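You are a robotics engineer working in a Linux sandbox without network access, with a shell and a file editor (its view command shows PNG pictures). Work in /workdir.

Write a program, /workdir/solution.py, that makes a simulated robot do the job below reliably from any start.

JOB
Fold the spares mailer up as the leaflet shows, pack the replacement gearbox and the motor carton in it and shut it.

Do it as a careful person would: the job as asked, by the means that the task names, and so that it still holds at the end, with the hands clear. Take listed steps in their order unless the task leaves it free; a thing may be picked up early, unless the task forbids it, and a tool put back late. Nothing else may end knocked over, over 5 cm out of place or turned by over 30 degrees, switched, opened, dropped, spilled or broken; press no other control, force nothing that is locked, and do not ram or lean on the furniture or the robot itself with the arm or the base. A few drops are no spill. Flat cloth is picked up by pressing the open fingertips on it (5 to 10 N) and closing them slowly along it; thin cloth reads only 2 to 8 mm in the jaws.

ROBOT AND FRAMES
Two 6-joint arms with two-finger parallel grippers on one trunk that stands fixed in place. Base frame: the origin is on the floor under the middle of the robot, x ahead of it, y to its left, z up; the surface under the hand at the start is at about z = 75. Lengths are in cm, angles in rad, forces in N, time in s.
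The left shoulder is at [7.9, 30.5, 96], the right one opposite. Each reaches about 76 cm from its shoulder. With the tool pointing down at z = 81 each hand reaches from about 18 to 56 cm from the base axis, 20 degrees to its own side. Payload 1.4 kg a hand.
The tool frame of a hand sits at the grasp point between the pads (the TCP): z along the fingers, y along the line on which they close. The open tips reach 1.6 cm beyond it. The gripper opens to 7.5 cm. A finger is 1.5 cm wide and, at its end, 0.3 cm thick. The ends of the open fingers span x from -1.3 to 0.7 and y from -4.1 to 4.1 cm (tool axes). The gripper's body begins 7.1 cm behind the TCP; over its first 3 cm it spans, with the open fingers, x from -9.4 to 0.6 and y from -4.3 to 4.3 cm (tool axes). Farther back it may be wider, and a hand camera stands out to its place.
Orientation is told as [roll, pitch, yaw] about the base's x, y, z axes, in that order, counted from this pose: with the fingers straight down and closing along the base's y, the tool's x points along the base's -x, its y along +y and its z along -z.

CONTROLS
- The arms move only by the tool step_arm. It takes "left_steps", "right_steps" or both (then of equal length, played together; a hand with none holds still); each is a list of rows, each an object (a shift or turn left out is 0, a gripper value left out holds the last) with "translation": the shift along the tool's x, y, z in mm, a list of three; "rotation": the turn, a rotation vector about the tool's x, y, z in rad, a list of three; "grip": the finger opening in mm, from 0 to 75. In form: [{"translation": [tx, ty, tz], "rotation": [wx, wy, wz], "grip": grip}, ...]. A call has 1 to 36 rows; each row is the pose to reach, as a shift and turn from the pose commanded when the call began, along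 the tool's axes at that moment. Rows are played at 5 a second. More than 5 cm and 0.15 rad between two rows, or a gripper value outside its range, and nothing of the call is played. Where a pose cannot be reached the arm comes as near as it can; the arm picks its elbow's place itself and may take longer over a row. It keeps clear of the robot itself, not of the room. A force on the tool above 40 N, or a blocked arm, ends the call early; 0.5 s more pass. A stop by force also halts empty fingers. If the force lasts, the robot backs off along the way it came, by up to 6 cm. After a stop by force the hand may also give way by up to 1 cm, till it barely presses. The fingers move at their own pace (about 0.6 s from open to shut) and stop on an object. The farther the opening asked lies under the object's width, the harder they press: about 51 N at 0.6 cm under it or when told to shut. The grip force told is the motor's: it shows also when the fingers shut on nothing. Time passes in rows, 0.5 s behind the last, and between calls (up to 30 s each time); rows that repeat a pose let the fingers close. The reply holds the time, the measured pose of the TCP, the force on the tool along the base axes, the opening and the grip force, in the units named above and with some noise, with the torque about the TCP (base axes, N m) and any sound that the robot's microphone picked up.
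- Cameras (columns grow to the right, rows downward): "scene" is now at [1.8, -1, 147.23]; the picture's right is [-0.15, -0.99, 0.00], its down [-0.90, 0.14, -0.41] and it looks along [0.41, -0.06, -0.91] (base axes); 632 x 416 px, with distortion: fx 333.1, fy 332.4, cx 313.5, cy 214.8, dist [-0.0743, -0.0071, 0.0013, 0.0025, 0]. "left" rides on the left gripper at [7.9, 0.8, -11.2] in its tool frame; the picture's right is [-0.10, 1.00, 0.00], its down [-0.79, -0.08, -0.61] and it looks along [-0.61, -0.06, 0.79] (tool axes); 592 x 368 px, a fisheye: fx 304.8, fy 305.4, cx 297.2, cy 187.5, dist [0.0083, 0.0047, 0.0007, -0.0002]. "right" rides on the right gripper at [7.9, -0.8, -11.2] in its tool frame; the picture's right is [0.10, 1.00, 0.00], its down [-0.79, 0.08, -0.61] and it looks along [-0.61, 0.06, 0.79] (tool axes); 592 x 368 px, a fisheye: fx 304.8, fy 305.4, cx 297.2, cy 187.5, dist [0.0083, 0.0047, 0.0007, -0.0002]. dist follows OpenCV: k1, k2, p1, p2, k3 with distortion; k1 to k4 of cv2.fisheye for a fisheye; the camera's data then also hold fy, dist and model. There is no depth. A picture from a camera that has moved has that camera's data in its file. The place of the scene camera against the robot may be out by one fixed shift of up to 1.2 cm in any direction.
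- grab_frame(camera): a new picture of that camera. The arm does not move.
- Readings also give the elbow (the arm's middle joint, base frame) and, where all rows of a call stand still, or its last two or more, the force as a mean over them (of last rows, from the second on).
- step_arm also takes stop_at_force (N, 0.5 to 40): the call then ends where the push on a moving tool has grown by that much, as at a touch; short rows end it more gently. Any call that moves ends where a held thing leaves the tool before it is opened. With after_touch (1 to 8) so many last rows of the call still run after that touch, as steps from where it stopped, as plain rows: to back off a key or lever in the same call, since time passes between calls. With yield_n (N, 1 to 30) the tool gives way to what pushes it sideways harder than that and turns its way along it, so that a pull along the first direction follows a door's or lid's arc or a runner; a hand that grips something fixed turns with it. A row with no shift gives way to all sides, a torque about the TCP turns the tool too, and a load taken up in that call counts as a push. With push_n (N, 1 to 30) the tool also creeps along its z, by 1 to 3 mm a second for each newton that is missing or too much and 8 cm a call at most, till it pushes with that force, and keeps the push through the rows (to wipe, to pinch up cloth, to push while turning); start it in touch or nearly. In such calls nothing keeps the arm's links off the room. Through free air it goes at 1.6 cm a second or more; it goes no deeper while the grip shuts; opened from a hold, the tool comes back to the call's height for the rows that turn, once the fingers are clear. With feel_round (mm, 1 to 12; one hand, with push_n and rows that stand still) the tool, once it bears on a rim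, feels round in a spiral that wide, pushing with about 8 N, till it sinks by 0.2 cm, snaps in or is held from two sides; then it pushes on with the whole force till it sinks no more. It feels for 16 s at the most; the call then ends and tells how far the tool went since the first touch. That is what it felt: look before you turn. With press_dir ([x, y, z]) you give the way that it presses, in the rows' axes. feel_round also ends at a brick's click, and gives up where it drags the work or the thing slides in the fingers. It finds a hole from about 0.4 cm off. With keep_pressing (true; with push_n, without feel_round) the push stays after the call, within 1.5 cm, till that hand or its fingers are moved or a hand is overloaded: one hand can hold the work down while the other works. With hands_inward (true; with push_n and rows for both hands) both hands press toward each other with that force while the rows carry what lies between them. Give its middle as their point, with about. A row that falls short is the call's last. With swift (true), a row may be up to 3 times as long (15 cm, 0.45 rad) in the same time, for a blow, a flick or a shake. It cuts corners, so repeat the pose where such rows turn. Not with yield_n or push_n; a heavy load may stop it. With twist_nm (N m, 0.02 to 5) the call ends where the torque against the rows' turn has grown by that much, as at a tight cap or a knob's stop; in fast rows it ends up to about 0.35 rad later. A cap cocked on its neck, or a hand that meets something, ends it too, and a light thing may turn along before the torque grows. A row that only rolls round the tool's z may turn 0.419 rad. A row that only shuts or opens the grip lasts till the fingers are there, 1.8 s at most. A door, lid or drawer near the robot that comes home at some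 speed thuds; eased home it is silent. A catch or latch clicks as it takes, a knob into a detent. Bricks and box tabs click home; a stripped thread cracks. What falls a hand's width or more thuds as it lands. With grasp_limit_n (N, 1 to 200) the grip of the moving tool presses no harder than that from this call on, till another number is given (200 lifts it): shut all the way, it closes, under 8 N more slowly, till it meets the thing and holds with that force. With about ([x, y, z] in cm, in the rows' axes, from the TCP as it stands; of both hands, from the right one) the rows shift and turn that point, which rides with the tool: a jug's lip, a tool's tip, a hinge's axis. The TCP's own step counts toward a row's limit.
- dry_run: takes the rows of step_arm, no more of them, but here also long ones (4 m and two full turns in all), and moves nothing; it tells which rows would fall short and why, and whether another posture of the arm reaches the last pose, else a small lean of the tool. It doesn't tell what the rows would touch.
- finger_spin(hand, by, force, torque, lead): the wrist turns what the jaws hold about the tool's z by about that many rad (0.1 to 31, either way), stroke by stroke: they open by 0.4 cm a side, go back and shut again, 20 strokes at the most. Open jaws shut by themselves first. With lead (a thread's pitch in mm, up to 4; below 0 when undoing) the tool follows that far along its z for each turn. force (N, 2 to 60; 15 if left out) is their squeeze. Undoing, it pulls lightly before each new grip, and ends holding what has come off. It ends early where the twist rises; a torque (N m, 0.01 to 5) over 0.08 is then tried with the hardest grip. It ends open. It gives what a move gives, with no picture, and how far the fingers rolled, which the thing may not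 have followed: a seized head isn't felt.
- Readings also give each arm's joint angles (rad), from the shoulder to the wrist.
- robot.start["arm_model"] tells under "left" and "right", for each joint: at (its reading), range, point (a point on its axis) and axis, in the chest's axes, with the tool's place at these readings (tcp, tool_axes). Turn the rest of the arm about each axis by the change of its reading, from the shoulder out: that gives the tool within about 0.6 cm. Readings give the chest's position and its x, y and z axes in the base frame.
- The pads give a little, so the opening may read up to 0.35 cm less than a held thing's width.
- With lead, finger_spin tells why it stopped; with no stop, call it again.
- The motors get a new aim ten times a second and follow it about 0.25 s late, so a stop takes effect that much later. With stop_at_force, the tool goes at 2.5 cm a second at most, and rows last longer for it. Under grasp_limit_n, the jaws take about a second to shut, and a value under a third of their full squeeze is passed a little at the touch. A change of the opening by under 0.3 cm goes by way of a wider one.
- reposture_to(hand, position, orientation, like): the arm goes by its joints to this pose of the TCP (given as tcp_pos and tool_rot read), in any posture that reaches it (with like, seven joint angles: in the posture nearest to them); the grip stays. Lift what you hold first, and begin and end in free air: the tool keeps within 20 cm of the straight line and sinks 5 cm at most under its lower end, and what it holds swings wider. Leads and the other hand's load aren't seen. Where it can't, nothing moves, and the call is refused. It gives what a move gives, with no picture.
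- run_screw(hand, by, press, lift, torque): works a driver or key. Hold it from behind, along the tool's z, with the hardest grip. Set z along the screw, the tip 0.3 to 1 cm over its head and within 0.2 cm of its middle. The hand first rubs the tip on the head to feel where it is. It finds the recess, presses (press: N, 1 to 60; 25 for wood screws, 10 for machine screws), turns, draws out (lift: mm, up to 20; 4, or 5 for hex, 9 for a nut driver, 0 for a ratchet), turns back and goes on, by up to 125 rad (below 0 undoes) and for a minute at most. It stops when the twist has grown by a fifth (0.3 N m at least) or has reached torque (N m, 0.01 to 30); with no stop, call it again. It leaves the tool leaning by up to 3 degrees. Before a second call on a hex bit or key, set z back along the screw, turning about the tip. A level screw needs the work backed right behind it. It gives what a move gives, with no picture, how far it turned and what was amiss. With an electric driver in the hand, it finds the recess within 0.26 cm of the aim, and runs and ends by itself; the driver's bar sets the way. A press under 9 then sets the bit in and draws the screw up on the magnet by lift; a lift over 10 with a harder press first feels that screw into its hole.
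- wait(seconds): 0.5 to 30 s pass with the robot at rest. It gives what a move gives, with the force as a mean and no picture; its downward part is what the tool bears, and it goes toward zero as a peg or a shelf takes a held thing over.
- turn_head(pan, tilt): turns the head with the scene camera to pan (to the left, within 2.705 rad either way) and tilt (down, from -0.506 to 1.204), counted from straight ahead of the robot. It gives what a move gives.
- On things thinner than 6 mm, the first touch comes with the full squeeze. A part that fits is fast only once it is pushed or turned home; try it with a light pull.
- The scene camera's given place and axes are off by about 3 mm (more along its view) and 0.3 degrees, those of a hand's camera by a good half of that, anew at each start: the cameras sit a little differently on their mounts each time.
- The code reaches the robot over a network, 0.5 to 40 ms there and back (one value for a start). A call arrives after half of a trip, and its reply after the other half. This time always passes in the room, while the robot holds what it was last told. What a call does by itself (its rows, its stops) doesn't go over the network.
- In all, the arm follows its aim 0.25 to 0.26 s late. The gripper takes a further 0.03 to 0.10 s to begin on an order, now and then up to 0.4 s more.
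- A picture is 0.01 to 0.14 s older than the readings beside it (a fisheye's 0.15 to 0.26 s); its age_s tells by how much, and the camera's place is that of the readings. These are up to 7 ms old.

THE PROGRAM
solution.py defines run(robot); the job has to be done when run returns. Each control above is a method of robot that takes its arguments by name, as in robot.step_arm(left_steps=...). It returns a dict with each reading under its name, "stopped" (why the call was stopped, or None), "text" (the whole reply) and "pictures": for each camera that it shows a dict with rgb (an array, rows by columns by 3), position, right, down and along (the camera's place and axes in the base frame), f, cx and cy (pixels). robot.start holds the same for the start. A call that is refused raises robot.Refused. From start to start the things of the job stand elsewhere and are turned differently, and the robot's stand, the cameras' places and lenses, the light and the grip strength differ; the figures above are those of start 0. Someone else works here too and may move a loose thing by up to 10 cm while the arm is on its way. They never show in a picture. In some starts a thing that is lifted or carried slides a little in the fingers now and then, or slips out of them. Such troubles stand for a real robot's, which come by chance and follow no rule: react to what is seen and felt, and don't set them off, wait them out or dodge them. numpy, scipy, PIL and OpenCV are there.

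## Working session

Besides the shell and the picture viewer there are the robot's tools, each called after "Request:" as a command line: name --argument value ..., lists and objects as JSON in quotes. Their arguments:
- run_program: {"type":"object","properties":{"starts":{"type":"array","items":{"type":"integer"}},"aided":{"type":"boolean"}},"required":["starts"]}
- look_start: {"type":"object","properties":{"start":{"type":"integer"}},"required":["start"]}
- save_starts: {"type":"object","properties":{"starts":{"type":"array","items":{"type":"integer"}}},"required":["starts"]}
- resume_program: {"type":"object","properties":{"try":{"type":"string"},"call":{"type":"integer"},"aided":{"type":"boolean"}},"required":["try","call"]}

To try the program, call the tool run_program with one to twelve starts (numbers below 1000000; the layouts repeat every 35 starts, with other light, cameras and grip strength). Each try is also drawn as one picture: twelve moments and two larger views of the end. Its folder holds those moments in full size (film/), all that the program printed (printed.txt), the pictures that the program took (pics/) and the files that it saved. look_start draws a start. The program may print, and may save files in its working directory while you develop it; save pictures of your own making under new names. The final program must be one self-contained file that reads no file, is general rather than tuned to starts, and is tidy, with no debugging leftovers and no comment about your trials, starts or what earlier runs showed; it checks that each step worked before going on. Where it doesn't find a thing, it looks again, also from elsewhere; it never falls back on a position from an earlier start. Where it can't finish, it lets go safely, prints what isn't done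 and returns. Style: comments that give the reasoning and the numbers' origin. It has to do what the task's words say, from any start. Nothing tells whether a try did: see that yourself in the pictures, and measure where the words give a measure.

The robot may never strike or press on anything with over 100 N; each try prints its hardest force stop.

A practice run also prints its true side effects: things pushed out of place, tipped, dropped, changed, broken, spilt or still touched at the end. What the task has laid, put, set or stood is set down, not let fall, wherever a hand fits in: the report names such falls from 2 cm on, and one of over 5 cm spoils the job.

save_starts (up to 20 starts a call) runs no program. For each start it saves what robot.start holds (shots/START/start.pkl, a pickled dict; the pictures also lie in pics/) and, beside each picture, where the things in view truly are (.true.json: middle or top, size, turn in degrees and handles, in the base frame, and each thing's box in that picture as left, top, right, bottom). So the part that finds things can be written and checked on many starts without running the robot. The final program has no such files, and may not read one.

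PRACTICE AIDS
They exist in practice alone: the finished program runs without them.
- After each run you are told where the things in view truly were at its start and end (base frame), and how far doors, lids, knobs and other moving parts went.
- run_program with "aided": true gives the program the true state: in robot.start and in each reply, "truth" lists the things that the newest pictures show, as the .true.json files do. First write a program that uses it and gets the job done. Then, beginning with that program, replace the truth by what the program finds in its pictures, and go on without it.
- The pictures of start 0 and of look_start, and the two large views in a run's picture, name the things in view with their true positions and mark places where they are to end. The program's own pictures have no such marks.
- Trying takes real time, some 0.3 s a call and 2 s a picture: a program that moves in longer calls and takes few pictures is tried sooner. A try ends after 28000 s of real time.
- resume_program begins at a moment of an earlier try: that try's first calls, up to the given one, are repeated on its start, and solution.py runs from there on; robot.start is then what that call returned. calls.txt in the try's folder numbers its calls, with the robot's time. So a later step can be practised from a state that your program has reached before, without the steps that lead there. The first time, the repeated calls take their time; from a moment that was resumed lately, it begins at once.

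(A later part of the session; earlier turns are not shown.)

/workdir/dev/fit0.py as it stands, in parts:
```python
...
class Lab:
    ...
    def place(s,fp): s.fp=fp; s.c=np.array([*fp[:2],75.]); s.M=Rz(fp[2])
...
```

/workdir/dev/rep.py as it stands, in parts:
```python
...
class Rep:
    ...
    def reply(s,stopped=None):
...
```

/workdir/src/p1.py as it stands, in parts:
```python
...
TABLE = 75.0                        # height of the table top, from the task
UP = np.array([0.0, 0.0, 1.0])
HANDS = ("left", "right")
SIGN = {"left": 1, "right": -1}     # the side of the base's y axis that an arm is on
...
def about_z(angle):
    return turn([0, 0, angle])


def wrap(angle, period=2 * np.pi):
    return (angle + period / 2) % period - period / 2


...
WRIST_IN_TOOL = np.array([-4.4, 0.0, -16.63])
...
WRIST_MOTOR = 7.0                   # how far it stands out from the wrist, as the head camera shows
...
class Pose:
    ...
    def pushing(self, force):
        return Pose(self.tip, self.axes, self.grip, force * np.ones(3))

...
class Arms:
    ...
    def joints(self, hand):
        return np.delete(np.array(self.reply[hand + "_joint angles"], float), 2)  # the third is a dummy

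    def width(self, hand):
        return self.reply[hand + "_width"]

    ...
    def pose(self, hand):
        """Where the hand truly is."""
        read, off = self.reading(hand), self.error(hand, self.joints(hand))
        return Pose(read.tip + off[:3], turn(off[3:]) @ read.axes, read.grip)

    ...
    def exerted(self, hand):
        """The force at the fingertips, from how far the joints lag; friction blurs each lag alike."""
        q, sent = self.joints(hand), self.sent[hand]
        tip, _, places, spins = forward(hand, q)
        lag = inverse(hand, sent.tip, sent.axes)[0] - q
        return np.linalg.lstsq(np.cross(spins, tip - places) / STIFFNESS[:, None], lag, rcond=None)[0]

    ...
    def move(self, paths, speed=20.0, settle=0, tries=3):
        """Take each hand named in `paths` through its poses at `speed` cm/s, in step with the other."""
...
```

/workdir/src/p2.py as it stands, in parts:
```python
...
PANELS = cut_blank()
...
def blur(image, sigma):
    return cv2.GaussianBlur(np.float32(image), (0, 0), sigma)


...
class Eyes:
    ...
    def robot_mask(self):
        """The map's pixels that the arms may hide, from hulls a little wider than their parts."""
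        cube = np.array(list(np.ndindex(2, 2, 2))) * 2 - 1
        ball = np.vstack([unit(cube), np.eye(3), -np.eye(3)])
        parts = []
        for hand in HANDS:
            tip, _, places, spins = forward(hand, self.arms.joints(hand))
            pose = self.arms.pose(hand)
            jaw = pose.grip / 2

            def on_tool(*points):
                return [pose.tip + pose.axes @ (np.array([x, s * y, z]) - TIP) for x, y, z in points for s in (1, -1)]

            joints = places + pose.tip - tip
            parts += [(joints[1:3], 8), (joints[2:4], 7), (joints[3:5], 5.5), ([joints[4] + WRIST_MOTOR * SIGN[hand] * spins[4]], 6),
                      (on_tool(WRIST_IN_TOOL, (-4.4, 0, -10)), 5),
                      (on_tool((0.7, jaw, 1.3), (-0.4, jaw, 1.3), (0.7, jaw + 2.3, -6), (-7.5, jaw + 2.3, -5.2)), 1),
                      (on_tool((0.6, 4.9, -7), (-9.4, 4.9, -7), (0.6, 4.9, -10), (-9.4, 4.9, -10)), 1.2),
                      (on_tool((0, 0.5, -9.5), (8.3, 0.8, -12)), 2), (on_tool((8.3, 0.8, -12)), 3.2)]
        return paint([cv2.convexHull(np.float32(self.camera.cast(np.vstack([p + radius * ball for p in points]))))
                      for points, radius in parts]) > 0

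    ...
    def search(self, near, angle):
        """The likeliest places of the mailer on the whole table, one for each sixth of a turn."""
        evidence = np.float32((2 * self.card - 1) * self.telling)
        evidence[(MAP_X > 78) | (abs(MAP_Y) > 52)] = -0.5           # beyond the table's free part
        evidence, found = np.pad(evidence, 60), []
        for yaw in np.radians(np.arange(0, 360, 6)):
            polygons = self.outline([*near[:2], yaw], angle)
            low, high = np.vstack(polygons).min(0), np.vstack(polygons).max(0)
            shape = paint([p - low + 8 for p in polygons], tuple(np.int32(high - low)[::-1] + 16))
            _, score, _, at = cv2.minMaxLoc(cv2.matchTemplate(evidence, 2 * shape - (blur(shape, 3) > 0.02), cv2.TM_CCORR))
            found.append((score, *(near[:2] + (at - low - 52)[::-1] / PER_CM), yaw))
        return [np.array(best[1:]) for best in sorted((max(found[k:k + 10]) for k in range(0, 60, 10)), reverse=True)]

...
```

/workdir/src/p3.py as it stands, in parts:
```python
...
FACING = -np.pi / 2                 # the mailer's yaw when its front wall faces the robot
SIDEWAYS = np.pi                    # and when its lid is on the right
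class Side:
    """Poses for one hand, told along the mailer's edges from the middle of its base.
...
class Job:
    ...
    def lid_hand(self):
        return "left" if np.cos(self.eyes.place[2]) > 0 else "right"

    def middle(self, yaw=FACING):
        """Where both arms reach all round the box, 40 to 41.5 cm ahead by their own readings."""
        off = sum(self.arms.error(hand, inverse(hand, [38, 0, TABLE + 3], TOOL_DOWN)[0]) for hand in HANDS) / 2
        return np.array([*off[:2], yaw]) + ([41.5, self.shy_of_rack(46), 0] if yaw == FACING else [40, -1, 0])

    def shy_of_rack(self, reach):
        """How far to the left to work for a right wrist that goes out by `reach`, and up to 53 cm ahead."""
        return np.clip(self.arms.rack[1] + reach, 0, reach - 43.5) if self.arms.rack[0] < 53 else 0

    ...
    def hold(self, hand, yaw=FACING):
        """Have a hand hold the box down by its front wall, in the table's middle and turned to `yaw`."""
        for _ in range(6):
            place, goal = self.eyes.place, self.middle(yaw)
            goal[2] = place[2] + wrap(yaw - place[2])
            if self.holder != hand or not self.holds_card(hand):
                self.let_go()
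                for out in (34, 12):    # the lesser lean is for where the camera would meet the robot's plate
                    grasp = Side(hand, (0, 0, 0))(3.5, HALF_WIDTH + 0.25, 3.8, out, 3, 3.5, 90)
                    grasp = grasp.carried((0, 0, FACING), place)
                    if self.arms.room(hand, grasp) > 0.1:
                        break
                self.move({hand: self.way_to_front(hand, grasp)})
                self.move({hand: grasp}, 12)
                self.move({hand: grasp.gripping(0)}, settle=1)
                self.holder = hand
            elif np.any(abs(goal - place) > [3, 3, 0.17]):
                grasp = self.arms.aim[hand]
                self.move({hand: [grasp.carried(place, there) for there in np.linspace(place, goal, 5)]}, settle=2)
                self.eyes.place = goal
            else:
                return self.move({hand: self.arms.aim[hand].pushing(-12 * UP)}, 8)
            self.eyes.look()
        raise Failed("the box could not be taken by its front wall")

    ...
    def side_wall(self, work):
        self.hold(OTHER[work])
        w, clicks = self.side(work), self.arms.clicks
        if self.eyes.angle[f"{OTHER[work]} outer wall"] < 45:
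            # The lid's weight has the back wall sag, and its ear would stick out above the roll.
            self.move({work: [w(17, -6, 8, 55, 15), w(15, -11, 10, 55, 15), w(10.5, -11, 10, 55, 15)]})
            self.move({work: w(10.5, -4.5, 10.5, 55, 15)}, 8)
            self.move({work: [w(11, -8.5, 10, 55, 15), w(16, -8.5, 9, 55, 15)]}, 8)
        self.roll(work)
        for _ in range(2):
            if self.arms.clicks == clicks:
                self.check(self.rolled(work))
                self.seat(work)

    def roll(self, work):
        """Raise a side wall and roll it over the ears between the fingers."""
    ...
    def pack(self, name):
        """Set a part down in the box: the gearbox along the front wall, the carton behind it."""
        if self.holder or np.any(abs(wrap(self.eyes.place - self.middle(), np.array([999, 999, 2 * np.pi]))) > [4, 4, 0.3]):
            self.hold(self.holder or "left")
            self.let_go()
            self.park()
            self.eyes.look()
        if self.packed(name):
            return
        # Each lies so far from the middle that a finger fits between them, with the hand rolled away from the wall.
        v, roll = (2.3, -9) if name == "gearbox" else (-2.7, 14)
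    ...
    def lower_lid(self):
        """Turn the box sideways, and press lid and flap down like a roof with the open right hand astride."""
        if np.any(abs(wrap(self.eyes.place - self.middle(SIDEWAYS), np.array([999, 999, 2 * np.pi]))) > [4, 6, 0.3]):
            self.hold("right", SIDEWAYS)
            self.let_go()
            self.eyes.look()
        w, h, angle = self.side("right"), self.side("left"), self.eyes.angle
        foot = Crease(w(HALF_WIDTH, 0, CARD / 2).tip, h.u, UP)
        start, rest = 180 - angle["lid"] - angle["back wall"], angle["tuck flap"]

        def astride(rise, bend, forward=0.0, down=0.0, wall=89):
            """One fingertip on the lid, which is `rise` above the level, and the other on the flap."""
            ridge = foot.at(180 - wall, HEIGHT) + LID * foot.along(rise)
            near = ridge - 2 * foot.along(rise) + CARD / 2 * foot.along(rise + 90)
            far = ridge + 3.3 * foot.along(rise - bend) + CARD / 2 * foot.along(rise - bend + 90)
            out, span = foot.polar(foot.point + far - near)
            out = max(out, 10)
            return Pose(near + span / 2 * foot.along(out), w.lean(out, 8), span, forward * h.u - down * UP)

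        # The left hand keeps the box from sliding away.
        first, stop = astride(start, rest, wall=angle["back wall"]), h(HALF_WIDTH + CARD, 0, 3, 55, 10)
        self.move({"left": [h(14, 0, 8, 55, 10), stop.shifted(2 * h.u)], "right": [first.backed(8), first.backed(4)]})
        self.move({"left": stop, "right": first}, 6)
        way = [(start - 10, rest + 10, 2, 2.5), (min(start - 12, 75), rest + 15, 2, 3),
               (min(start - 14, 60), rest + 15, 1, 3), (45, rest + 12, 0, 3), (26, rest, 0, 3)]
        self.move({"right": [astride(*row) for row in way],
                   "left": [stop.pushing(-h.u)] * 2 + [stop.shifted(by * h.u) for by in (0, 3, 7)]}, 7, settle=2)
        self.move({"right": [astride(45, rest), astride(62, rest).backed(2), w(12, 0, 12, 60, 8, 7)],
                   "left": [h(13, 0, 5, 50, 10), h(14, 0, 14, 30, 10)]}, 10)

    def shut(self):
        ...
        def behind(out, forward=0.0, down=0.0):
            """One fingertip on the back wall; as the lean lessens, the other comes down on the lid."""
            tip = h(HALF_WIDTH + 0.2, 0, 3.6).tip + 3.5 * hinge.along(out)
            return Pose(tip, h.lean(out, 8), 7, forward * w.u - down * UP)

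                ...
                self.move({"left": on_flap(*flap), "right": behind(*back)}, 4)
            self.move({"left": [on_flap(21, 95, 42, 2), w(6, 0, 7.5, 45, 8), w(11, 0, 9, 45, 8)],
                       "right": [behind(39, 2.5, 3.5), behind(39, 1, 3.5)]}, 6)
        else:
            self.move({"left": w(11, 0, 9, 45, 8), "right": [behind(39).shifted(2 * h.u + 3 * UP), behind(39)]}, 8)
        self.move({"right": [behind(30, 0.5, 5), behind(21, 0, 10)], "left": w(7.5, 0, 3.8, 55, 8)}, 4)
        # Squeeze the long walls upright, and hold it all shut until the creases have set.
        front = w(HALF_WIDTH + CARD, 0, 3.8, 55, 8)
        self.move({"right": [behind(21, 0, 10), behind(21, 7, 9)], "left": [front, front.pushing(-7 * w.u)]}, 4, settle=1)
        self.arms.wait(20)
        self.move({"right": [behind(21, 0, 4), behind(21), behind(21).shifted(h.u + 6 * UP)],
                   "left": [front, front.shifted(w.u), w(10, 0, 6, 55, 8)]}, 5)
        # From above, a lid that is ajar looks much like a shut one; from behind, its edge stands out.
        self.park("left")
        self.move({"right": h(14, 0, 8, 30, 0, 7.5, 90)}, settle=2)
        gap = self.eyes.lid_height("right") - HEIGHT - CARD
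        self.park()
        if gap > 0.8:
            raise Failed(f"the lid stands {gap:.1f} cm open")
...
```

```bash
cd /workdir && cat dev/spy.py dev/e22.py dev/mk3.sh dev/l.sh dev/off.py dev/track.py dev/mont.py
```

```text
# ================= DEV =================
import pickle, traceback
np.set_printoptions(precision=1,suppress=True,linewidth=250)
SH={'front wall':'F','back wall':'B','lid':'LID','tuck flap':'T','left front ear':'lfe','right front ear':'rfe','left back ear':'lbe','right back ear':'rbe','left outer wall':'lo','right outer wall':'ro','left wall top':'lt','right wall top':'rt','left inner wall':'li','right inner wall':'ri','left wing':'lw','right wing':'rw'}
_T={}; _REC=[]; J=None
def tru(r):
    t=r.get('truth',[]); t=t['things'] if isinstance(t,dict) else t
    _T.update({x['name'].replace('lid wing','wing'):x for x in t}); return _T
def true_state():
    m=_T.get('spares mailer')
    if not m: return None,None
    return np.array([*m['centre'][:2],np.radians(m['yaw'])]),{k:_T.get('spares mailer '+k,{}).get('now',0) for k in PANELS}
def tline():
    m=_T.get('spares mailer')
    return '' if not m else f"M{m['centre']} {m['yaw']} tilt{m['tilt']} "+' '.join(f"{SH[k]}={v:.0f}" for k,v in true_state()[1].items() if abs(v)>=1.5)
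_out=open('log.txt','w')
def say(*a): print(*a,file=_out,flush=True)
def extra(r): return [l for l in r['text'].split('\n') if not l.startswith(('t:','left_','right_','left j','right j','chest','head','stops so'))]
def note(n,level=1):
    if level==0: return say(n)
    r=J.arms.reply; o=''
    for h in HANDS:
        s=J.side(h); A=np.array([s.u,s.v,UP]); o+=f" {h[0].upper()}{A@(J.arms.pose(h).tip-s.origin)}F{A@J.arms.exerted(h)}w{J.arms.width(h):.2f}"
    say(f"{'#' if level>1 else ''}{r['t']} {n}:{o} |",tline())
class Spy:
    def __init__(s,r): s.r=r; s.start=r.start; s.Refused=r.Refused; tru(r.start); s.n=0; s.parts={}; s.scenes=0
    def __getattr__(s,n):
        def f(**k):
            s.n+=1; r=getattr(s.r,n)(**k); tru(r); s.scenes+=k.get('camera')=='scene'
            if n in ('step_arm','reposture_to','wait') and extra(r): say('   !',r['t'],extra(r))
            for p in ('replacement gearbox','motor carton'):
                if n=='grab_frame' and p in _T and np.abs(np.array(_T[p]['centre'])-s.parts.get(p,0)).max()>.5:
                    s.parts[p]=_T[p]['centre']; say('   @',p,_T[p]['centre'],_T[p]['yaw'],_T[p]['tilt'])
            return r
        return f
def sketch(free,busy):
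    im=J.eyes.rgb[...,::-1].copy(); im[~free]*=[.6,.6,1]; im[busy]*=[1,.7,.7]; cv2.imwrite(f'map{J.arms.robot.n:03d}.png',np.uint8(im[::-1,::-1]))
def snapshot():
    A,E=J.arms,J.eyes; pk=lambda d:{h:(p.tip,p.axes,p.grip,p.force) for h,p in d.items()}
    return dict(n=A.robot.n,scenes=A.robot.scenes,reply={k:v for k,v in A.reply.items() if k not in('pictures','truth')},sent=pk(A.sent),aim=pk(A.aim),mean=dict(A.error.mean),place=E.place.copy(),angle=dict(E.angle),rise=E.rise,backdrop=np.packbits(E.backdrop),true=true_state())
USE_TRUTH=False; _off=[np.zeros(3)]
_look=Eyes.look
def _look1(s,*a,**k):
    before=s.place.copy(),dict(s.angle); out=_look(s,*a,**k); p,an=true_state(); t=''
    if p is not None:
        d=s.place-p; d[2]=wrap(d[2]); t=f'err {d[:2]} {np.degrees(d[2]):.1f}'
        if USE_TRUTH: s.place=p+_off[0]*[1,1,0]; s.angle=an
        elif max(map(abs,an.values()))<2: _off[0]=d
    say(f"{s.arms.reply['t']} look {s.arms.robot.n} cost {s.cost:.0f} at {s.place[:2]} {np.degrees(s.place[2]):.0f} {t} "+' '.join(f"{SH[k]}:{v:.0f}"+(f"({an[k]:.0f})" if an and abs(an[k]-v)>3 else '') for k,v in s.angle.items() if abs(v-before[1][k])>3 or (an and abs(an[k]-v)>3)))
    _REC.append(dict(snapshot(),before=before,args=(a,k))); pickle.dump(_REC,open('rec.pkl','wb')); return out
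Eyes.look=_look1
def setup(robot):
    global J
    a=Arms(Spy(robot),Calibration()); J=Job(a,Eyes(a)); return J
def need(**k):
    inv={v:n for n,v in SH.items()}; an=true_state()[1]
    for n,v in k.items():
        if an and an[inv[n]]<v: raise Failed('need '+n)
def run(robot):
    global USE_TRUTH
    J=setup(robot)
    try: J.prepare(); J.work()
    except Exception as e: say(traceback.format_exc()[-600:])
#!/bin/bash
cd /workdir; cat src/p1.py src/p2.py src/p3.py dev/spy.py "$@" > solution.py; python3 -m py_compile solution.py; date
#!/bin/bash
# l.sh RUNDIR-suffix from to : filtered log between sim times
cd /workdir; cat runs/$1/log.txt | sed 's/array//g; s/^#\([0-9]\)/\1/' | dev/f.sh 400 | awk -v a=$2 -v b=$3 '/^[0-9]/{t=$1+0} t>=a&&t<=b' | grep -v "^#rim\|^ *\(File\|~\|raise\|try\|Traceback\)\|^$" | cut -c1-${4:-170}
"""offline: eyes on saved pictures"""
import sys,time,pickle
_g={}; exec(open('/workdir/dev/cam0.py').read(),_g); shot,flat_pose=_g['shot'],_g['flat_pose']
for f in ('p1','p2','p3'): exec(open(f'/workdir/src/{f}.py').read())
np.set_printoptions(precision=2,suppress=True,linewidth=200)
def note(*a): pass
class Fake:
    def __init__(s,d): s.start=d
    def grab_frame(s,camera): return s.start
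def eyes_of(d): return Eyes(Arms(Fake(d),Calibration()))
def show(E,crop=None):
    im=np.uint8(E.rgb[...,::-1].clip(0,255)).copy(); im[~E.telling]=im[~E.telling]*.6+[60,0,60]; im=cv2.resize(im,None,fx=2,fy=2)
    for p in E.outline(E.place,E.angle)[1::2]: cv2.polylines(im,[np.int32((p*2+.5)*16)],True,(0,255,0),1,cv2.LINE_AA,4)
    if crop: c=np.int32(on_map(E.place)*2); im=np.pad(im,((300,300),(300,300),(0,0)))[c[1]+300-crop+60:c[1]+300+crop+60,c[0]+300-crop:c[0]+300+crop]
    return im[::-1,::-1].copy()
def sheet(O,n,sc=1):
    O=O+[0*O[0]]*(-len(O)%n); cv2.imwrite('/workdir/tmp/m.png',cv2.resize(np.vstack([np.hstack(O[i:i+n]) for i in range(0,len(O),n)]),None,fx=sc,fy=sc,interpolation=cv2.INTER_AREA))
import glob,json
def pic(path):
    d=json.load(open(path[:-4]+'.json')); d['rgb']=cv2.imread(path)[...,::-1].copy(); return d
def recs(run):
    """yield (record, Eyes as before the look)"""
    con=None
    for e in pickle.load(open(run+'/rec.pkl','rb')):
        d=dict(e['reply'],pictures={'scene':pic(sorted(f for f in glob.glob(run+'/pics/*_scene.png') if '/000_' not in f)[e.get('scenes',2)-1])}); E=eyes_of(d); E.arms.error.mean=e['mean']; E.pan=0; E.rise=e['rise']
        E.backdrop=np.unpackbits(e['backdrop'])[:MAP_X.size].reshape(MAP_X.shape)>0; E.place,E.angle=e['before']
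        if con is None: E.snap(); con=E.contrast
        E.contrast=con; yield e,E
"""track.py RUN.. : chained offline tracking against the truth; SHOW=times"""
import os
exec(open('/workdir/dev/off.py').read())
SH=eval(re.search(r'SH=(\{.*\})',open('/workdir/dev/spy.py').read())[1]); O=[]; show_t=[float(x) for x in os.environ.get('SHOW','').split()]
for run in sys.argv[1:]:
    ang=None; off=np.zeros(3); out=[]; last={}
    for e,E in recs('/workdir/runs/'+run):
        p,an=e['true']
        if max(map(abs,an.values()))<3: E.look(); off=(E.place-p)*[1,1,0]; continue
        E.angle=ang or dict.fromkeys(PANELS,0.0)
        t=time.time(); E.look(*e['args'][0]); ang=E.angle; d=E.place-p-off; d[2]=np.degrees(wrap(d[2])); T=e['reply']['t']
        er={k:v-an[k] for k,v in ang.items() if k in SH}
        out.append(f"{T:.0f}:c{E.cost:.0f}"+(f" {np.round(d,1)}" if max(abs(d*[1,1,.2]))>.3 else '')+''.join(f" {SH[k]}{ang[k]:.0f}({an[k]:.0f})" for k,v in er.items() if abs(v)>(5 if SH[k].isupper() else 12) and abs(v-last.get(k,0))>2)); last=er
        if any(abs(T-x)<.6 for x in show_t): O.append(show(E,200))
    print(run,'; '.join(out))
if O: sheet(O,min(4,len(O)))
#!/usr/bin/env python3
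"""mont.py out cols scale files..."""
import sys,cv2,numpy as np
out,cols,sc=sys.argv[1],int(sys.argv[2]),float(sys.argv[3])
ims=[]
for f in sys.argv[4:]:
    crop=None
    if '@' in f: f,c=f.split('@'); crop=list(map(int,c.split(',')))
    im=cv2.imread(f)
    if crop: im=im[crop[1]:crop[3],crop[0]:crop[2]]
    im=cv2.resize(im,None,fx=sc,fy=sc,interpolation=cv2.INTER_CUBIC if sc>1 else cv2.INTER_AREA)
    im=(255*(im/255.)**0.75).astype(np.uint8)
    cv2.putText(im,f.split('/')[-1][:-4],(3,14),0,0.5,(0,255,255),1); ims.append(im)
H=max(i.shape[0] for i in ims); W=max(i.shape[1] for i in ims)
rows=-(-len(ims)//cols); g=np.zeros((rows*H,cols*W,3),np.uint8)
for k,i in enumerate(ims): g[k//cols*H:k//cols*H+i.shape[0],k%cols*W:k%cols*W+i.shape[1]]=i
cv2.imwrite(out,g)
```

```bash
cd /workdir && cat dev/f.sh; python3 - <<'E'
import re
def sub(f,a,b,n=1):
    s=open(f).read(); assert s.count(a)>=1,(f,a); assert n!=1 or s.count(a)==1,(f,a,s.count(a)); open(f,'w').write(s.replace(a,b))
p1,p2,p3='src/p1.py','src/p2.py','src/p3.py'
sub(p3,'''return "left" if np.cos(self.eyes.place[2]) > 0 else "right"''','''return "left" if self.eyes.place is None or np.cos(self.eyes.place[2]) > 0 else "right"''')
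sub(p3,'''    def shy_of_rack(self''','''    def way_to_middle(self, yaw=FACING):
        """The shift and the turn that would bring the mailer there."""
        way = self.middle(yaw) - self.eyes.place
        return np.array([*way[:2], wrap(way[2])])

    def shy_of_rack(self''')
sub(p3,'''            place, goal = self.eyes.place, self.middle(yaw)
            goal[2] = place[2] + wrap(yaw - place[2])
''','''            place, goal = self.eyes.place, self.eyes.place + self.way_to_middle(yaw)
''')
sub(p3,'''np.any(abs(wrap(self.eyes.place - self.middle(), np.array([999, 999, 2 * np.pi]))) > [4, 4, 0.3])''','''np.any(abs(self.way_to_middle()) > [4, 4, 0.3])''')
sub(p3,'''np.any(abs(wrap(self.eyes.place - self.middle(SIDEWAYS), np.array([999, 999, 2 * np.pi]))) > [4, 6, 0.3])''','''np.any(abs(self.way_to_middle(SIDEWAYS)) > [4, 6, 0.3])''')
sub(p3,'''        self.roll(work)
''','''        if self.eyes.angle[f"{work} inner wall"] < 80:
            self.roll(work)
''')
sub(p2,'''            parts += [(joints[1:3], 8), (joints[2:4], 7), (joints[3:5], 5.5), ([joints[4] + WRIST_MOTOR * SIGN[hand] * spins[4]], 6),
                      (on_tool(WRIST_IN_TOOL, (-4.4, 0, -10)), 5),
''','''            parts += [(joints[1:3], 8), (joints[2:4], 7), (joints[3:5], 5.5),
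                      ([joints[4] + WRIST_MOTOR * SIGN[hand] * spins[4]], 6),
                      (on_tool(WRIST_IN_TOOL, (-4.4, 0, -10)), 5),
''')
sub(p2,'''            _, score, _, at = cv2.minMaxLoc(cv2.matchTemplate(evidence, 2 * shape - (blur(shape, 3) > 0.02), cv2.TM_CCORR))
''','''            shape = 2 * shape - (blur(shape, 3) > 0.02)             # with a margin that should be bare
            _, score, _, at = cv2.minMaxLoc(cv2.matchTemplate(evidence, shape, cv2.TM_CCORR))
''')
sub(p3,'''        self.move({"right": [behind(21, 0, 10), behind(21, 7, 9)], "left": [front, front.pushing(-7 * w.u)]}, 4, settle=1)
''','''        self.move({"right": [behind(21, 0, 10), behind(21, 7, 9)],
                   "left": [front, front.pushing(-7 * w.u)]}, 4, settle=1)
''')
E
awk 'length>120{print FILENAME": "FNR": "length}' src/p*.py
cat > dev/spy.py <<'E'


# ================= DEV =================
import pickle, traceback, sys
np.set_printoptions(precision=1,suppress=True,linewidth=250)
SH={'front wall':'F','back wall':'B','lid':'LID','tuck flap':'T','left front ear':'lfe','right front ear':'rfe','left back ear':'lbe','right back ear':'rbe','left outer wall':'lo','right outer wall':'ro','left wall top':'lt','right wall top':'rt','left inner wall':'li','right inner wall':'ri','left wing':'lw','right wing':'rw'}
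_T={}; _REC=[]; J=None
def tru(r):
    t=r.get('truth',[]); t=t['things'] if isinstance(t,dict) else t
    _T.update({x['name'].replace('lid wing','wing'):x for x in t}); return _T
def true_state():
    m=_T.get('spares mailer')
    if not m: return None,None
    return np.array([*m['centre'][:2],np.radians(m['yaw'])]),{k:_T.get('spares mailer '+k,{}).get('now',0) for k in PANELS}
_last={}
def tline(full=False):
    m=_T.get('spares mailer')
    if not m: return ''
    an=true_state()[1]; o=[]
    key=np.array([*m['centre'],m['yaw']/5,m['tilt']/3])
    if full or np.abs(key-_last.get('M',0)).max()>.35: _last['M']=key; o.append(f"M{m['centre']} {m['yaw']} t{m['tilt']}")
    for k,v in an.items():
        if (full and abs(v)>=1.5) or abs(v-_last.get(k,0))>=2: _last[k]=v; o.append(f"{SH[k]}={v:.0f}")
    return ' '.join(o)
_out=open('log.txt','w')
def say(*a): print(*a,file=_out,flush=True)
def extra(r): return [l for l in r['text'].split('\n') if not l.startswith(('t:','left_','right_','left j','right j','chest','head','stops so'))]
def note(n,hands=HANDS):
    r=J.arms.reply; o=''
    for h in hands:
        s=Side(h,J.eyes.place if J.eyes.place is not None else (40,0,0)); A=np.array([s.u,s.v,UP]); o+=f" {h[0].upper()}{A@(J.arms.pose(h).tip-s.origin)}F{np.int32(np.round(A@J.arms.exerted(h)))}w{J.arms.width(h):.2f}"
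    say(f"{r['t']:.0f} {n}:{o} |",tline())
def where(d=2):
    f=sys._getframe(d); return f"{f.f_code.co_name}+{f.f_lineno-f.f_code.co_firstlineno}"
class Spy:
    def __init__(s,r): s.r=r; s.start=r.start; s.Refused=r.Refused; tru(r.start); s.n=0; s.parts={}; s.scenes=0; s.pics=0
    def __getattr__(s,n):
        def f(**k):
            s.n+=1
            try: r=getattr(s.r,n)(**k)
            except s.Refused as e: say('   ! REFUSED',n,str(e)[:200]); raise
            tru(r); s.scenes+=k.get('camera')=='scene'; s.pics+=n=='grab_frame'
            if n in ('step_arm','reposture_to','wait') and extra(r): say('   !',r['t'],f'call {s.n}',extra(r))
            for p in ('replacement gearbox','motor carton'):
                if p in _T:
                    key=np.array([*_T[p]['centre'],_T[p]['yaw']/10,_T[p]['tilt']/10])
                    if n=='grab_frame' and np.abs(key-s.parts.get(p,0)).max()>.5: s.parts[p]=key; say('   @',p,_T[p]['centre'],_T[p]['yaw'],_T[p]['tilt'],inbox(p))
            return r
        return f
def inbox(p):
    m=true_state()[0]
    if m is None or p not in _T: return ''
    d=about_z(-m[2])@(np.array(_T[p]['centre'])-[*m[:2],TABLE]); return f"box({-d[0]:.1f},{-d[1]:.1f},{d[2]:.1f})" if np.abs(d[:2]).max()<9 else ''
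def snapshot():
    A,E=J.arms,J.eyes; pk=lambda d:{h:(p.tip,p.axes,p.grip,p.force) for h,p in d.items()}
    return dict(n=A.robot.n,scenes=A.robot.scenes,reply={k:v for k,v in A.reply.items() if k not in('pictures','truth')},sent=pk(A.sent),aim=pk(A.aim),mean=dict(A.error.mean),place=E.place.copy(),angle=dict(E.angle),rise=E.rise,backdrop=np.packbits(E.backdrop),true=true_state(),contrast=E.contrast,holder=J.holder,rack=A.rack,parts={p:_T.get(p) for p in ('replacement gearbox','motor carton')})
def patch(cls,name):
    def d(f):
        old=getattr(cls,name); setattr(cls,name,lambda s,*a,**k:f(old,s,*a,**k))
    return d
@patch(Eyes,'fit')
def _(old,s,*a,**k):
    r=old(s,*a,**k); s.cost=min(getattr(s,'cost',1e9),r[0]); return r
@patch(Eyes,'look')
def _(old,s,*a,**k):
    before=s.place.copy(),dict(s.angle); s.cost=1e9
    try: return old(s,*a,**k)
    finally:
        p,an=true_state(); t=''
        if p is not None: d=s.place-p; d[2]=wrap(d[2]); t=f'err {d[:2]} {np.degrees(d[2]):.1f}'
        say(f"{s.arms.reply['t']:.0f} look call {s.arms.robot.n} pic {s.arms.robot.pics} cost {s.cost:.0f} at {s.place[:2]} {np.degrees(s.place[2]):.0f} {t} "+' '.join(f"{SH[k]}:{v:.0f}"+(f"({an[k]:.0f})" if an and abs(an[k]-v)>3 else '') for k,v in s.angle.items() if abs(v-before[1][k])>3 or (an and abs(an[k]-v)>8)))
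        _REC.append(dict(snapshot(),before=before,args=(a,k))); pickle.dump(_REC,open('rec.pkl','wb'))
@patch(Eyes,'find_part')
def _(old,s,name,*a,**k):
    r=old(s,name,*a,**k); p=_T.get(name if name!='gearbox' else 'replacement gearbox')
    say(f"   find {name} {'hand' if a else 'head'} pic {s.arms.robot.pics}",None if r is None else r*[1,1,57.3],p and (p['centre'],p['yaw'])); return r
@patch(Eyes,'offset_in_box')
def _(old,s,name,*a,**k):
    r=old(s,name,*a,**k); say(f"   offset {name} pic {s.arms.robot.pics}",r and round(r,1),inbox(name if name!='gearbox' else 'replacement gearbox')); return r
for _n in ('lid_height','find_rack'):
    @patch(Eyes,_n)
    def _(old,s,*a,_n=_n,**k):
        r=old(s,*a,**k); say('  ',_n,r and np.round(r,1)); return r
@patch(Calibration,'learn')
def _(old,s,*a,**k):
    r=old(s,*a,**k)
    if not r: say('   ! view not learnt',a[0])
    return r
@patch(Arms,'move')
def _(old,s,paths,*a,**k):
    w=where(3)
    if w.startswith(('carry','pinch','park','put_down')): w=where(4)+'>'+w.split('+')[0]
    try: return old(s,paths,*a,**k)
    finally: note(w,list(paths))
@patch(Failed,'__init__')
def _(old,s,*a):
    old(s,*a); say('   ! FAILED',where(3),*a)
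@patch(Job,'__init__')
def _(old,s,*a):
    global J
    J=s; old(s,*a)
@patch(Job,'insist')
def _(old,s,step,hoped):
    f=getattr(step,'func',step); say(f"#{s.arms.reply['t']:.0f} call {s.arms.robot.n} {f.__name__}{getattr(step,'args','')}",tline(True)); return old(s,step,hoped)
_run=run
def run(robot):
    try: _run(Spy(robot))
    except Exception as e: say(traceback.format_exc()[-900:]); print('CRASH',repr(e))
    say(f"#{J.arms.reply['t']:.0f} end",tline(True))
E
cat > dev/l.sh <<'E'
#!/bin/bash
# l.sh RUNDIR-suffix from to : filtered log between sim times
cd /workdir; cat runs/$1/log.txt | sed 's/array//g; s/^#\([0-9]*\)/\1 ##/; s/\[ */[/g; s/ *\]/]/g; s/\([^ ]\)  */\1 /g' | awk -v a=$2 -v b=$3 '/^[0-9]/{t=$1+0} t>=a&&t<=b' | cut -c1-${4:-190}
E
cat > dev/s.sh <<'E'
#!/bin/bash
# s.sh RUN : troubles and ends of each start
cd /workdir; for D in runs/$1*; do echo "== $D"; grep -E "^   !|Traceback|Error|lid_height|^#.* end" $D/log.txt | grep -v "heard: click'\]" | sed "s/array//g; s/\([^ ]\)  */\1 /g" | cut -c1-${2:-170}; done
E
chmod +x dev/*.sh; dev/mk3.sh; python3 -m pyflakes solution.py 2>/dev/null | head
```

```text
#!/usr/bin/env python3
import sys,re
last={}
for l in sys.stdin:
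    l=l.rstrip()
    if '|' in l:
        a,b=l.split('|',1)
        def ch(m):
            k,v=m.group(1),float(m.group(2))
            if abs(v-last.get(k,0))<2: return ''
            last[k]=v; return m.group(0)
        for k in list(last):
            if k not in 'MLR' and f' {k}=' not in b and abs(last[k])>=3: b+=f' {k}=0'
        b=re.sub(r' (\w+)=(-?\d+)',ch,b)
        m=re.search(r'M\[(.*?)\] (\S+)',b)
        if m:
            v=[float(x) for x in m.group(1).split(',')[:2]]+[float(m.group(2))/5]
            if max(abs(x-y) for x,y in zip(v,last.get('M',[0,0,0])))<0.35: b=b.replace(m.group(0),'')
            else: last['M']=v; b=b.replace(m.group(0),f'M {v[0]:.1f} {v[1]:.1f} {v[2]*5:.0f}')
        def hd(m):
            v=[float(x) for x in m.group(2).split()]+[float(x)/4 for x in m.group(3).split()]+[float(m.group(4))*3]; k=m.group(1)
            if max(abs(x-y) for x,y in zip(v,last.get(k,[99]*7)))<0.3: return ''
            last[k]=v; return f" {k} {' '.join(m.group(2).split())} F {' '.join(f'{4*x:.0f}' for x in v[3:6])}"+(f' w{m.group(4)}' if v[6]>.1 else '')
        a=re.sub(r' ([LR])\[(.*?)\]F\[(.*?)\]w(-?[\d.]+)',hd,a)
        l=re.sub(' +',' ',(a+'|'+b).replace(' tilt0','').replace(' tilt1 ',' ').replace('-0 ','0 '))
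    print(l[:int(sys.argv[1]) if len(sys.argv)>1 else 230])
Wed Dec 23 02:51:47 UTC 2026
```

```bash
cd /workdir && cat dev/cam0.py | head -40; ls runs | tail -14; ls runs/053_start7 runs/053_start7/pics | head -90; ls shots | wc -l; cat tmp/post3.py | head -40
```

```text
import numpy as np, cv2, json, pickle, glob
from scipy.spatial.transform import Rotation as Rot
class Cam:
    def __init__(s,d):
        s.p=np.array(d['position'],float); A=np.column_stack([d['right'],d['down'],d['along']]); s.R=Rot.from_matrix(A).as_matrix()
        s.f=np.array([d['f'],d['fy']]); s.c=np.array([d['cx'],d['cy']]); s.k=np.array(d['dist']); s.fish=d['model']=='fisheye'; s.rgb=d.get('rgb')
    def pix(s,Q):
        x,y,z=Q[...,0],Q[...,1],Q[...,2]; k=s.k
        if s.fish:
            r=np.hypot(x,y)+1e-9; t=np.arctan2(r,z); t2=t*t
            g=t*(1+t2*(k[0]+t2*(k[1]+t2*(k[2]+t2*k[3]))))/r; u,v=x*g,y*g
        else:
            z=np.maximum(z,1e-3); x=x/z;y=y/z; r2=np.minimum(x*x+y*y,2.5); g=1+r2*(k[0]+r2*(k[1]+r2*k[4]))
            u=x*g+2*k[2]*x*y+k[3]*(r2+2*x*x); v=y*g+k[2]*(r2+2*y*y)+2*k[3]*x*y
        return np.stack([u,v],-1)*s.f+s.c
    def proj(s,P): return s.pix((np.asarray(P,float)-s.p)@s.R)
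    def ray(s,uv):
        uv=np.asarray(uv,float).reshape(-1,1,2); K=np.array([[s.f[0],0,s.c[0]],[0,s.f[1],s.c[1]],[0,0,1]])
        n=(cv2.fisheye.undistortPoints(uv,K,s.k) if s.fish else cv2.undistortPoints(uv,K,s.k)).reshape(-1,2)
        d=np.c_[n,np.ones(len(n))]; return (d/np.linalg.norm(d,axis=1)[:,None])@s.R.T
def load(path):
    d=json.load(open(path[:-4]+'.json')); d['rgb']=cv2.imread(path)[...,::-1].copy(); return Cam(d)
def shot(s):
    d=pickle.load(open(f'/workdir/shots/{s}/start.pkl','rb')); T={}
    for c in ['scene','left','right']:
        for t in json.load(open(f'/workdir/shots/{s}/pics/000_{c}.true.json'))['things']: T[t['name']]=t
    return d,T
CEN={'back wall':(0,7.6),'front wall':(0,-7.57),'left back ear':(-10.5,7.44),'left front ear':(-10.5,-7.44),'right back ear':(10.5,7.44),'right front ear':(10.5,-7.44),'left inner wall':(-18.27,0),'right inner wall':(18.27,0),'left outer wall':(-11.8,0),'right outer wall':(11.8,0),'left wall top':(-15.08,0),'right wall top':(15.08,0),'lid':(0,15.06),'tuck flap':(0,22.12),'left lid wing':(-9.82,15),'right lid wing':(9.82,15)}
def flat_pose(T):
    a=[0j]; b=[complex(*T['spares mailer']['centre'][:2])]
    for k,v in CEN.items():
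        if 'spares mailer '+k in T: a.append(complex(*v)); b.append(complex(*T['spares mailer '+k]['centre'][:2]))
    a=np.array(a);b=np.array(b); r=((b-b.mean())*np.conj(a-a.mean())).sum(); r/=abs(r); t=b.mean()-r*a.mean()
    return np.array([t.real,t.imag,np.angle(r)])
def rect(cam,pose,res=20,ext=(-23,23,-12,26),z=75.25):
    X,Y=np.meshgrid(np.arange(ext[0],ext[1],1/res),np.arange(ext[3],ext[2],-1/res)); c,s=np.cos(pose[2]),np.sin(pose[2])
    uv=cam.proj(np.stack([pose[0]+c*X-s*Y,pose[1]+s*X+c*Y,0*X+z],-1)).astype(np.float32)
    return cv2.remap(cam.rgb,uv[...,0],uv[...,1],cv2.INTER_CUBIC)
051_start30
052_start10
053_start0
053_start10
053_start13
053_start14
053_start18
053_start22
053_start23
053_start26
053_start27
053_start33
053_start4
053_start7
runs/053_start7:
calls.txt
film
film.png
log.txt
map018.png
map032.png
map054.png
pics
printed.txt
rec.pkl
solution.py

runs/053_start7/pics:
000_left.json
000_left.png
000_right.json
000_right.png
000_scene.json
000_scene.png
003_scene.json
003_scene.png
005_left.json
005_left.png
006_right.json
006_right.png
009_left.json
009_left.png
010_right.json
010_right.png
012_left.json
012_left.png
013_right.json
013_right.png
016_scene.json
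016_scene.png
017_scene.json
017_scene.png
018_scene.json
018_scene.png
019_scene.json
019_scene.png
024_right.json
024_right.png
033_scene.json
033_scene.png
034_scene.json
034_scene.png
035_scene.json
035_scene.png
040_right.json
040_right.png
057_scene.json
057_scene.png
058_scene.json
058_scene.png
059_scene.json
059_scene.png
071_scene.json
071_scene.png
081_scene.json
081_scene.png
083_left.json
083_left.png
084_right.json
084_right.png
086_left.json
086_left.png
087_right.json
087_right.png
090_left.json
090_left.png
091_right.json
091_right.png
093_left.json
093_left.png
094_right.json
094_right.png
097_left.json
097_left.png
098_right.json
098_right.png
100_left.json
100_left.png
101_right.json
101_right.png
103_scene.json
103_scene.png
133_scene.json
133_scene.png
35
exec(open('/workdir/tmp/post.py').read().split("for f in ('runs")[0])
M=np.array([[.10,1,0],[-.79,.08,-.61],[-.61,.06,.79]]).T; M=turn(turn_of(M))
for s in (33,7,18,22,10,27):
    run=f'runs/053_start{s}'; R=pickle.load(open(run+'/rec.pkl','rb')); C=Calibration(); C.mean=R[-1]['mean']
    L=[]
    c=Camera(pic(sorted(glob.glob(run+'/pics/*_scene.png'))[1])); b=bear(c); L.append((c.position[:2],b[0])); head=c
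    r=c.overhead(); m=(r[...,2]>1.7*r[...,0]+8)&(r[...,2]>1.3*r[...,1]); m=cv2.morphologyEx(np.uint8(m),cv2.MORPH_OPEN,np.ones((5,5)))>0
    print(s,'corner',MAP_X[m].min(),MAP_Y[m].max(),'head',b[0])
    for f in sorted(glob.glob(run+'/pics/*_right.png')):
        c=Camera(pic(f)); ax=c.axes@M.T; tip=c.position+ax@(TIP-[7.9,-.8,-11.2]); C.correct('right',inverse('right',tip,ax)[0],c); b2=bear(c)
        if b2 and b2[1]>2500:
            a1,a2=np.radians(b[0].mean()),np.radians(b2[0].mean()); t=np.linalg.solve([[np.cos(a1),-np.cos(a2)],[np.sin(a1),-np.sin(a2)]],c.position[:2]-head.position[:2])
            print('  ',f[-13:],c.position,b2[0],b2[1],'post',head.position[:2]+t[0]*np.array([np.cos(a1),np.sin(a1)]),'width',round(t[1]*np.radians(np.ptp(b2[0])),1),round(t[0]*np.radians(np.ptp(b[0])),1))
```

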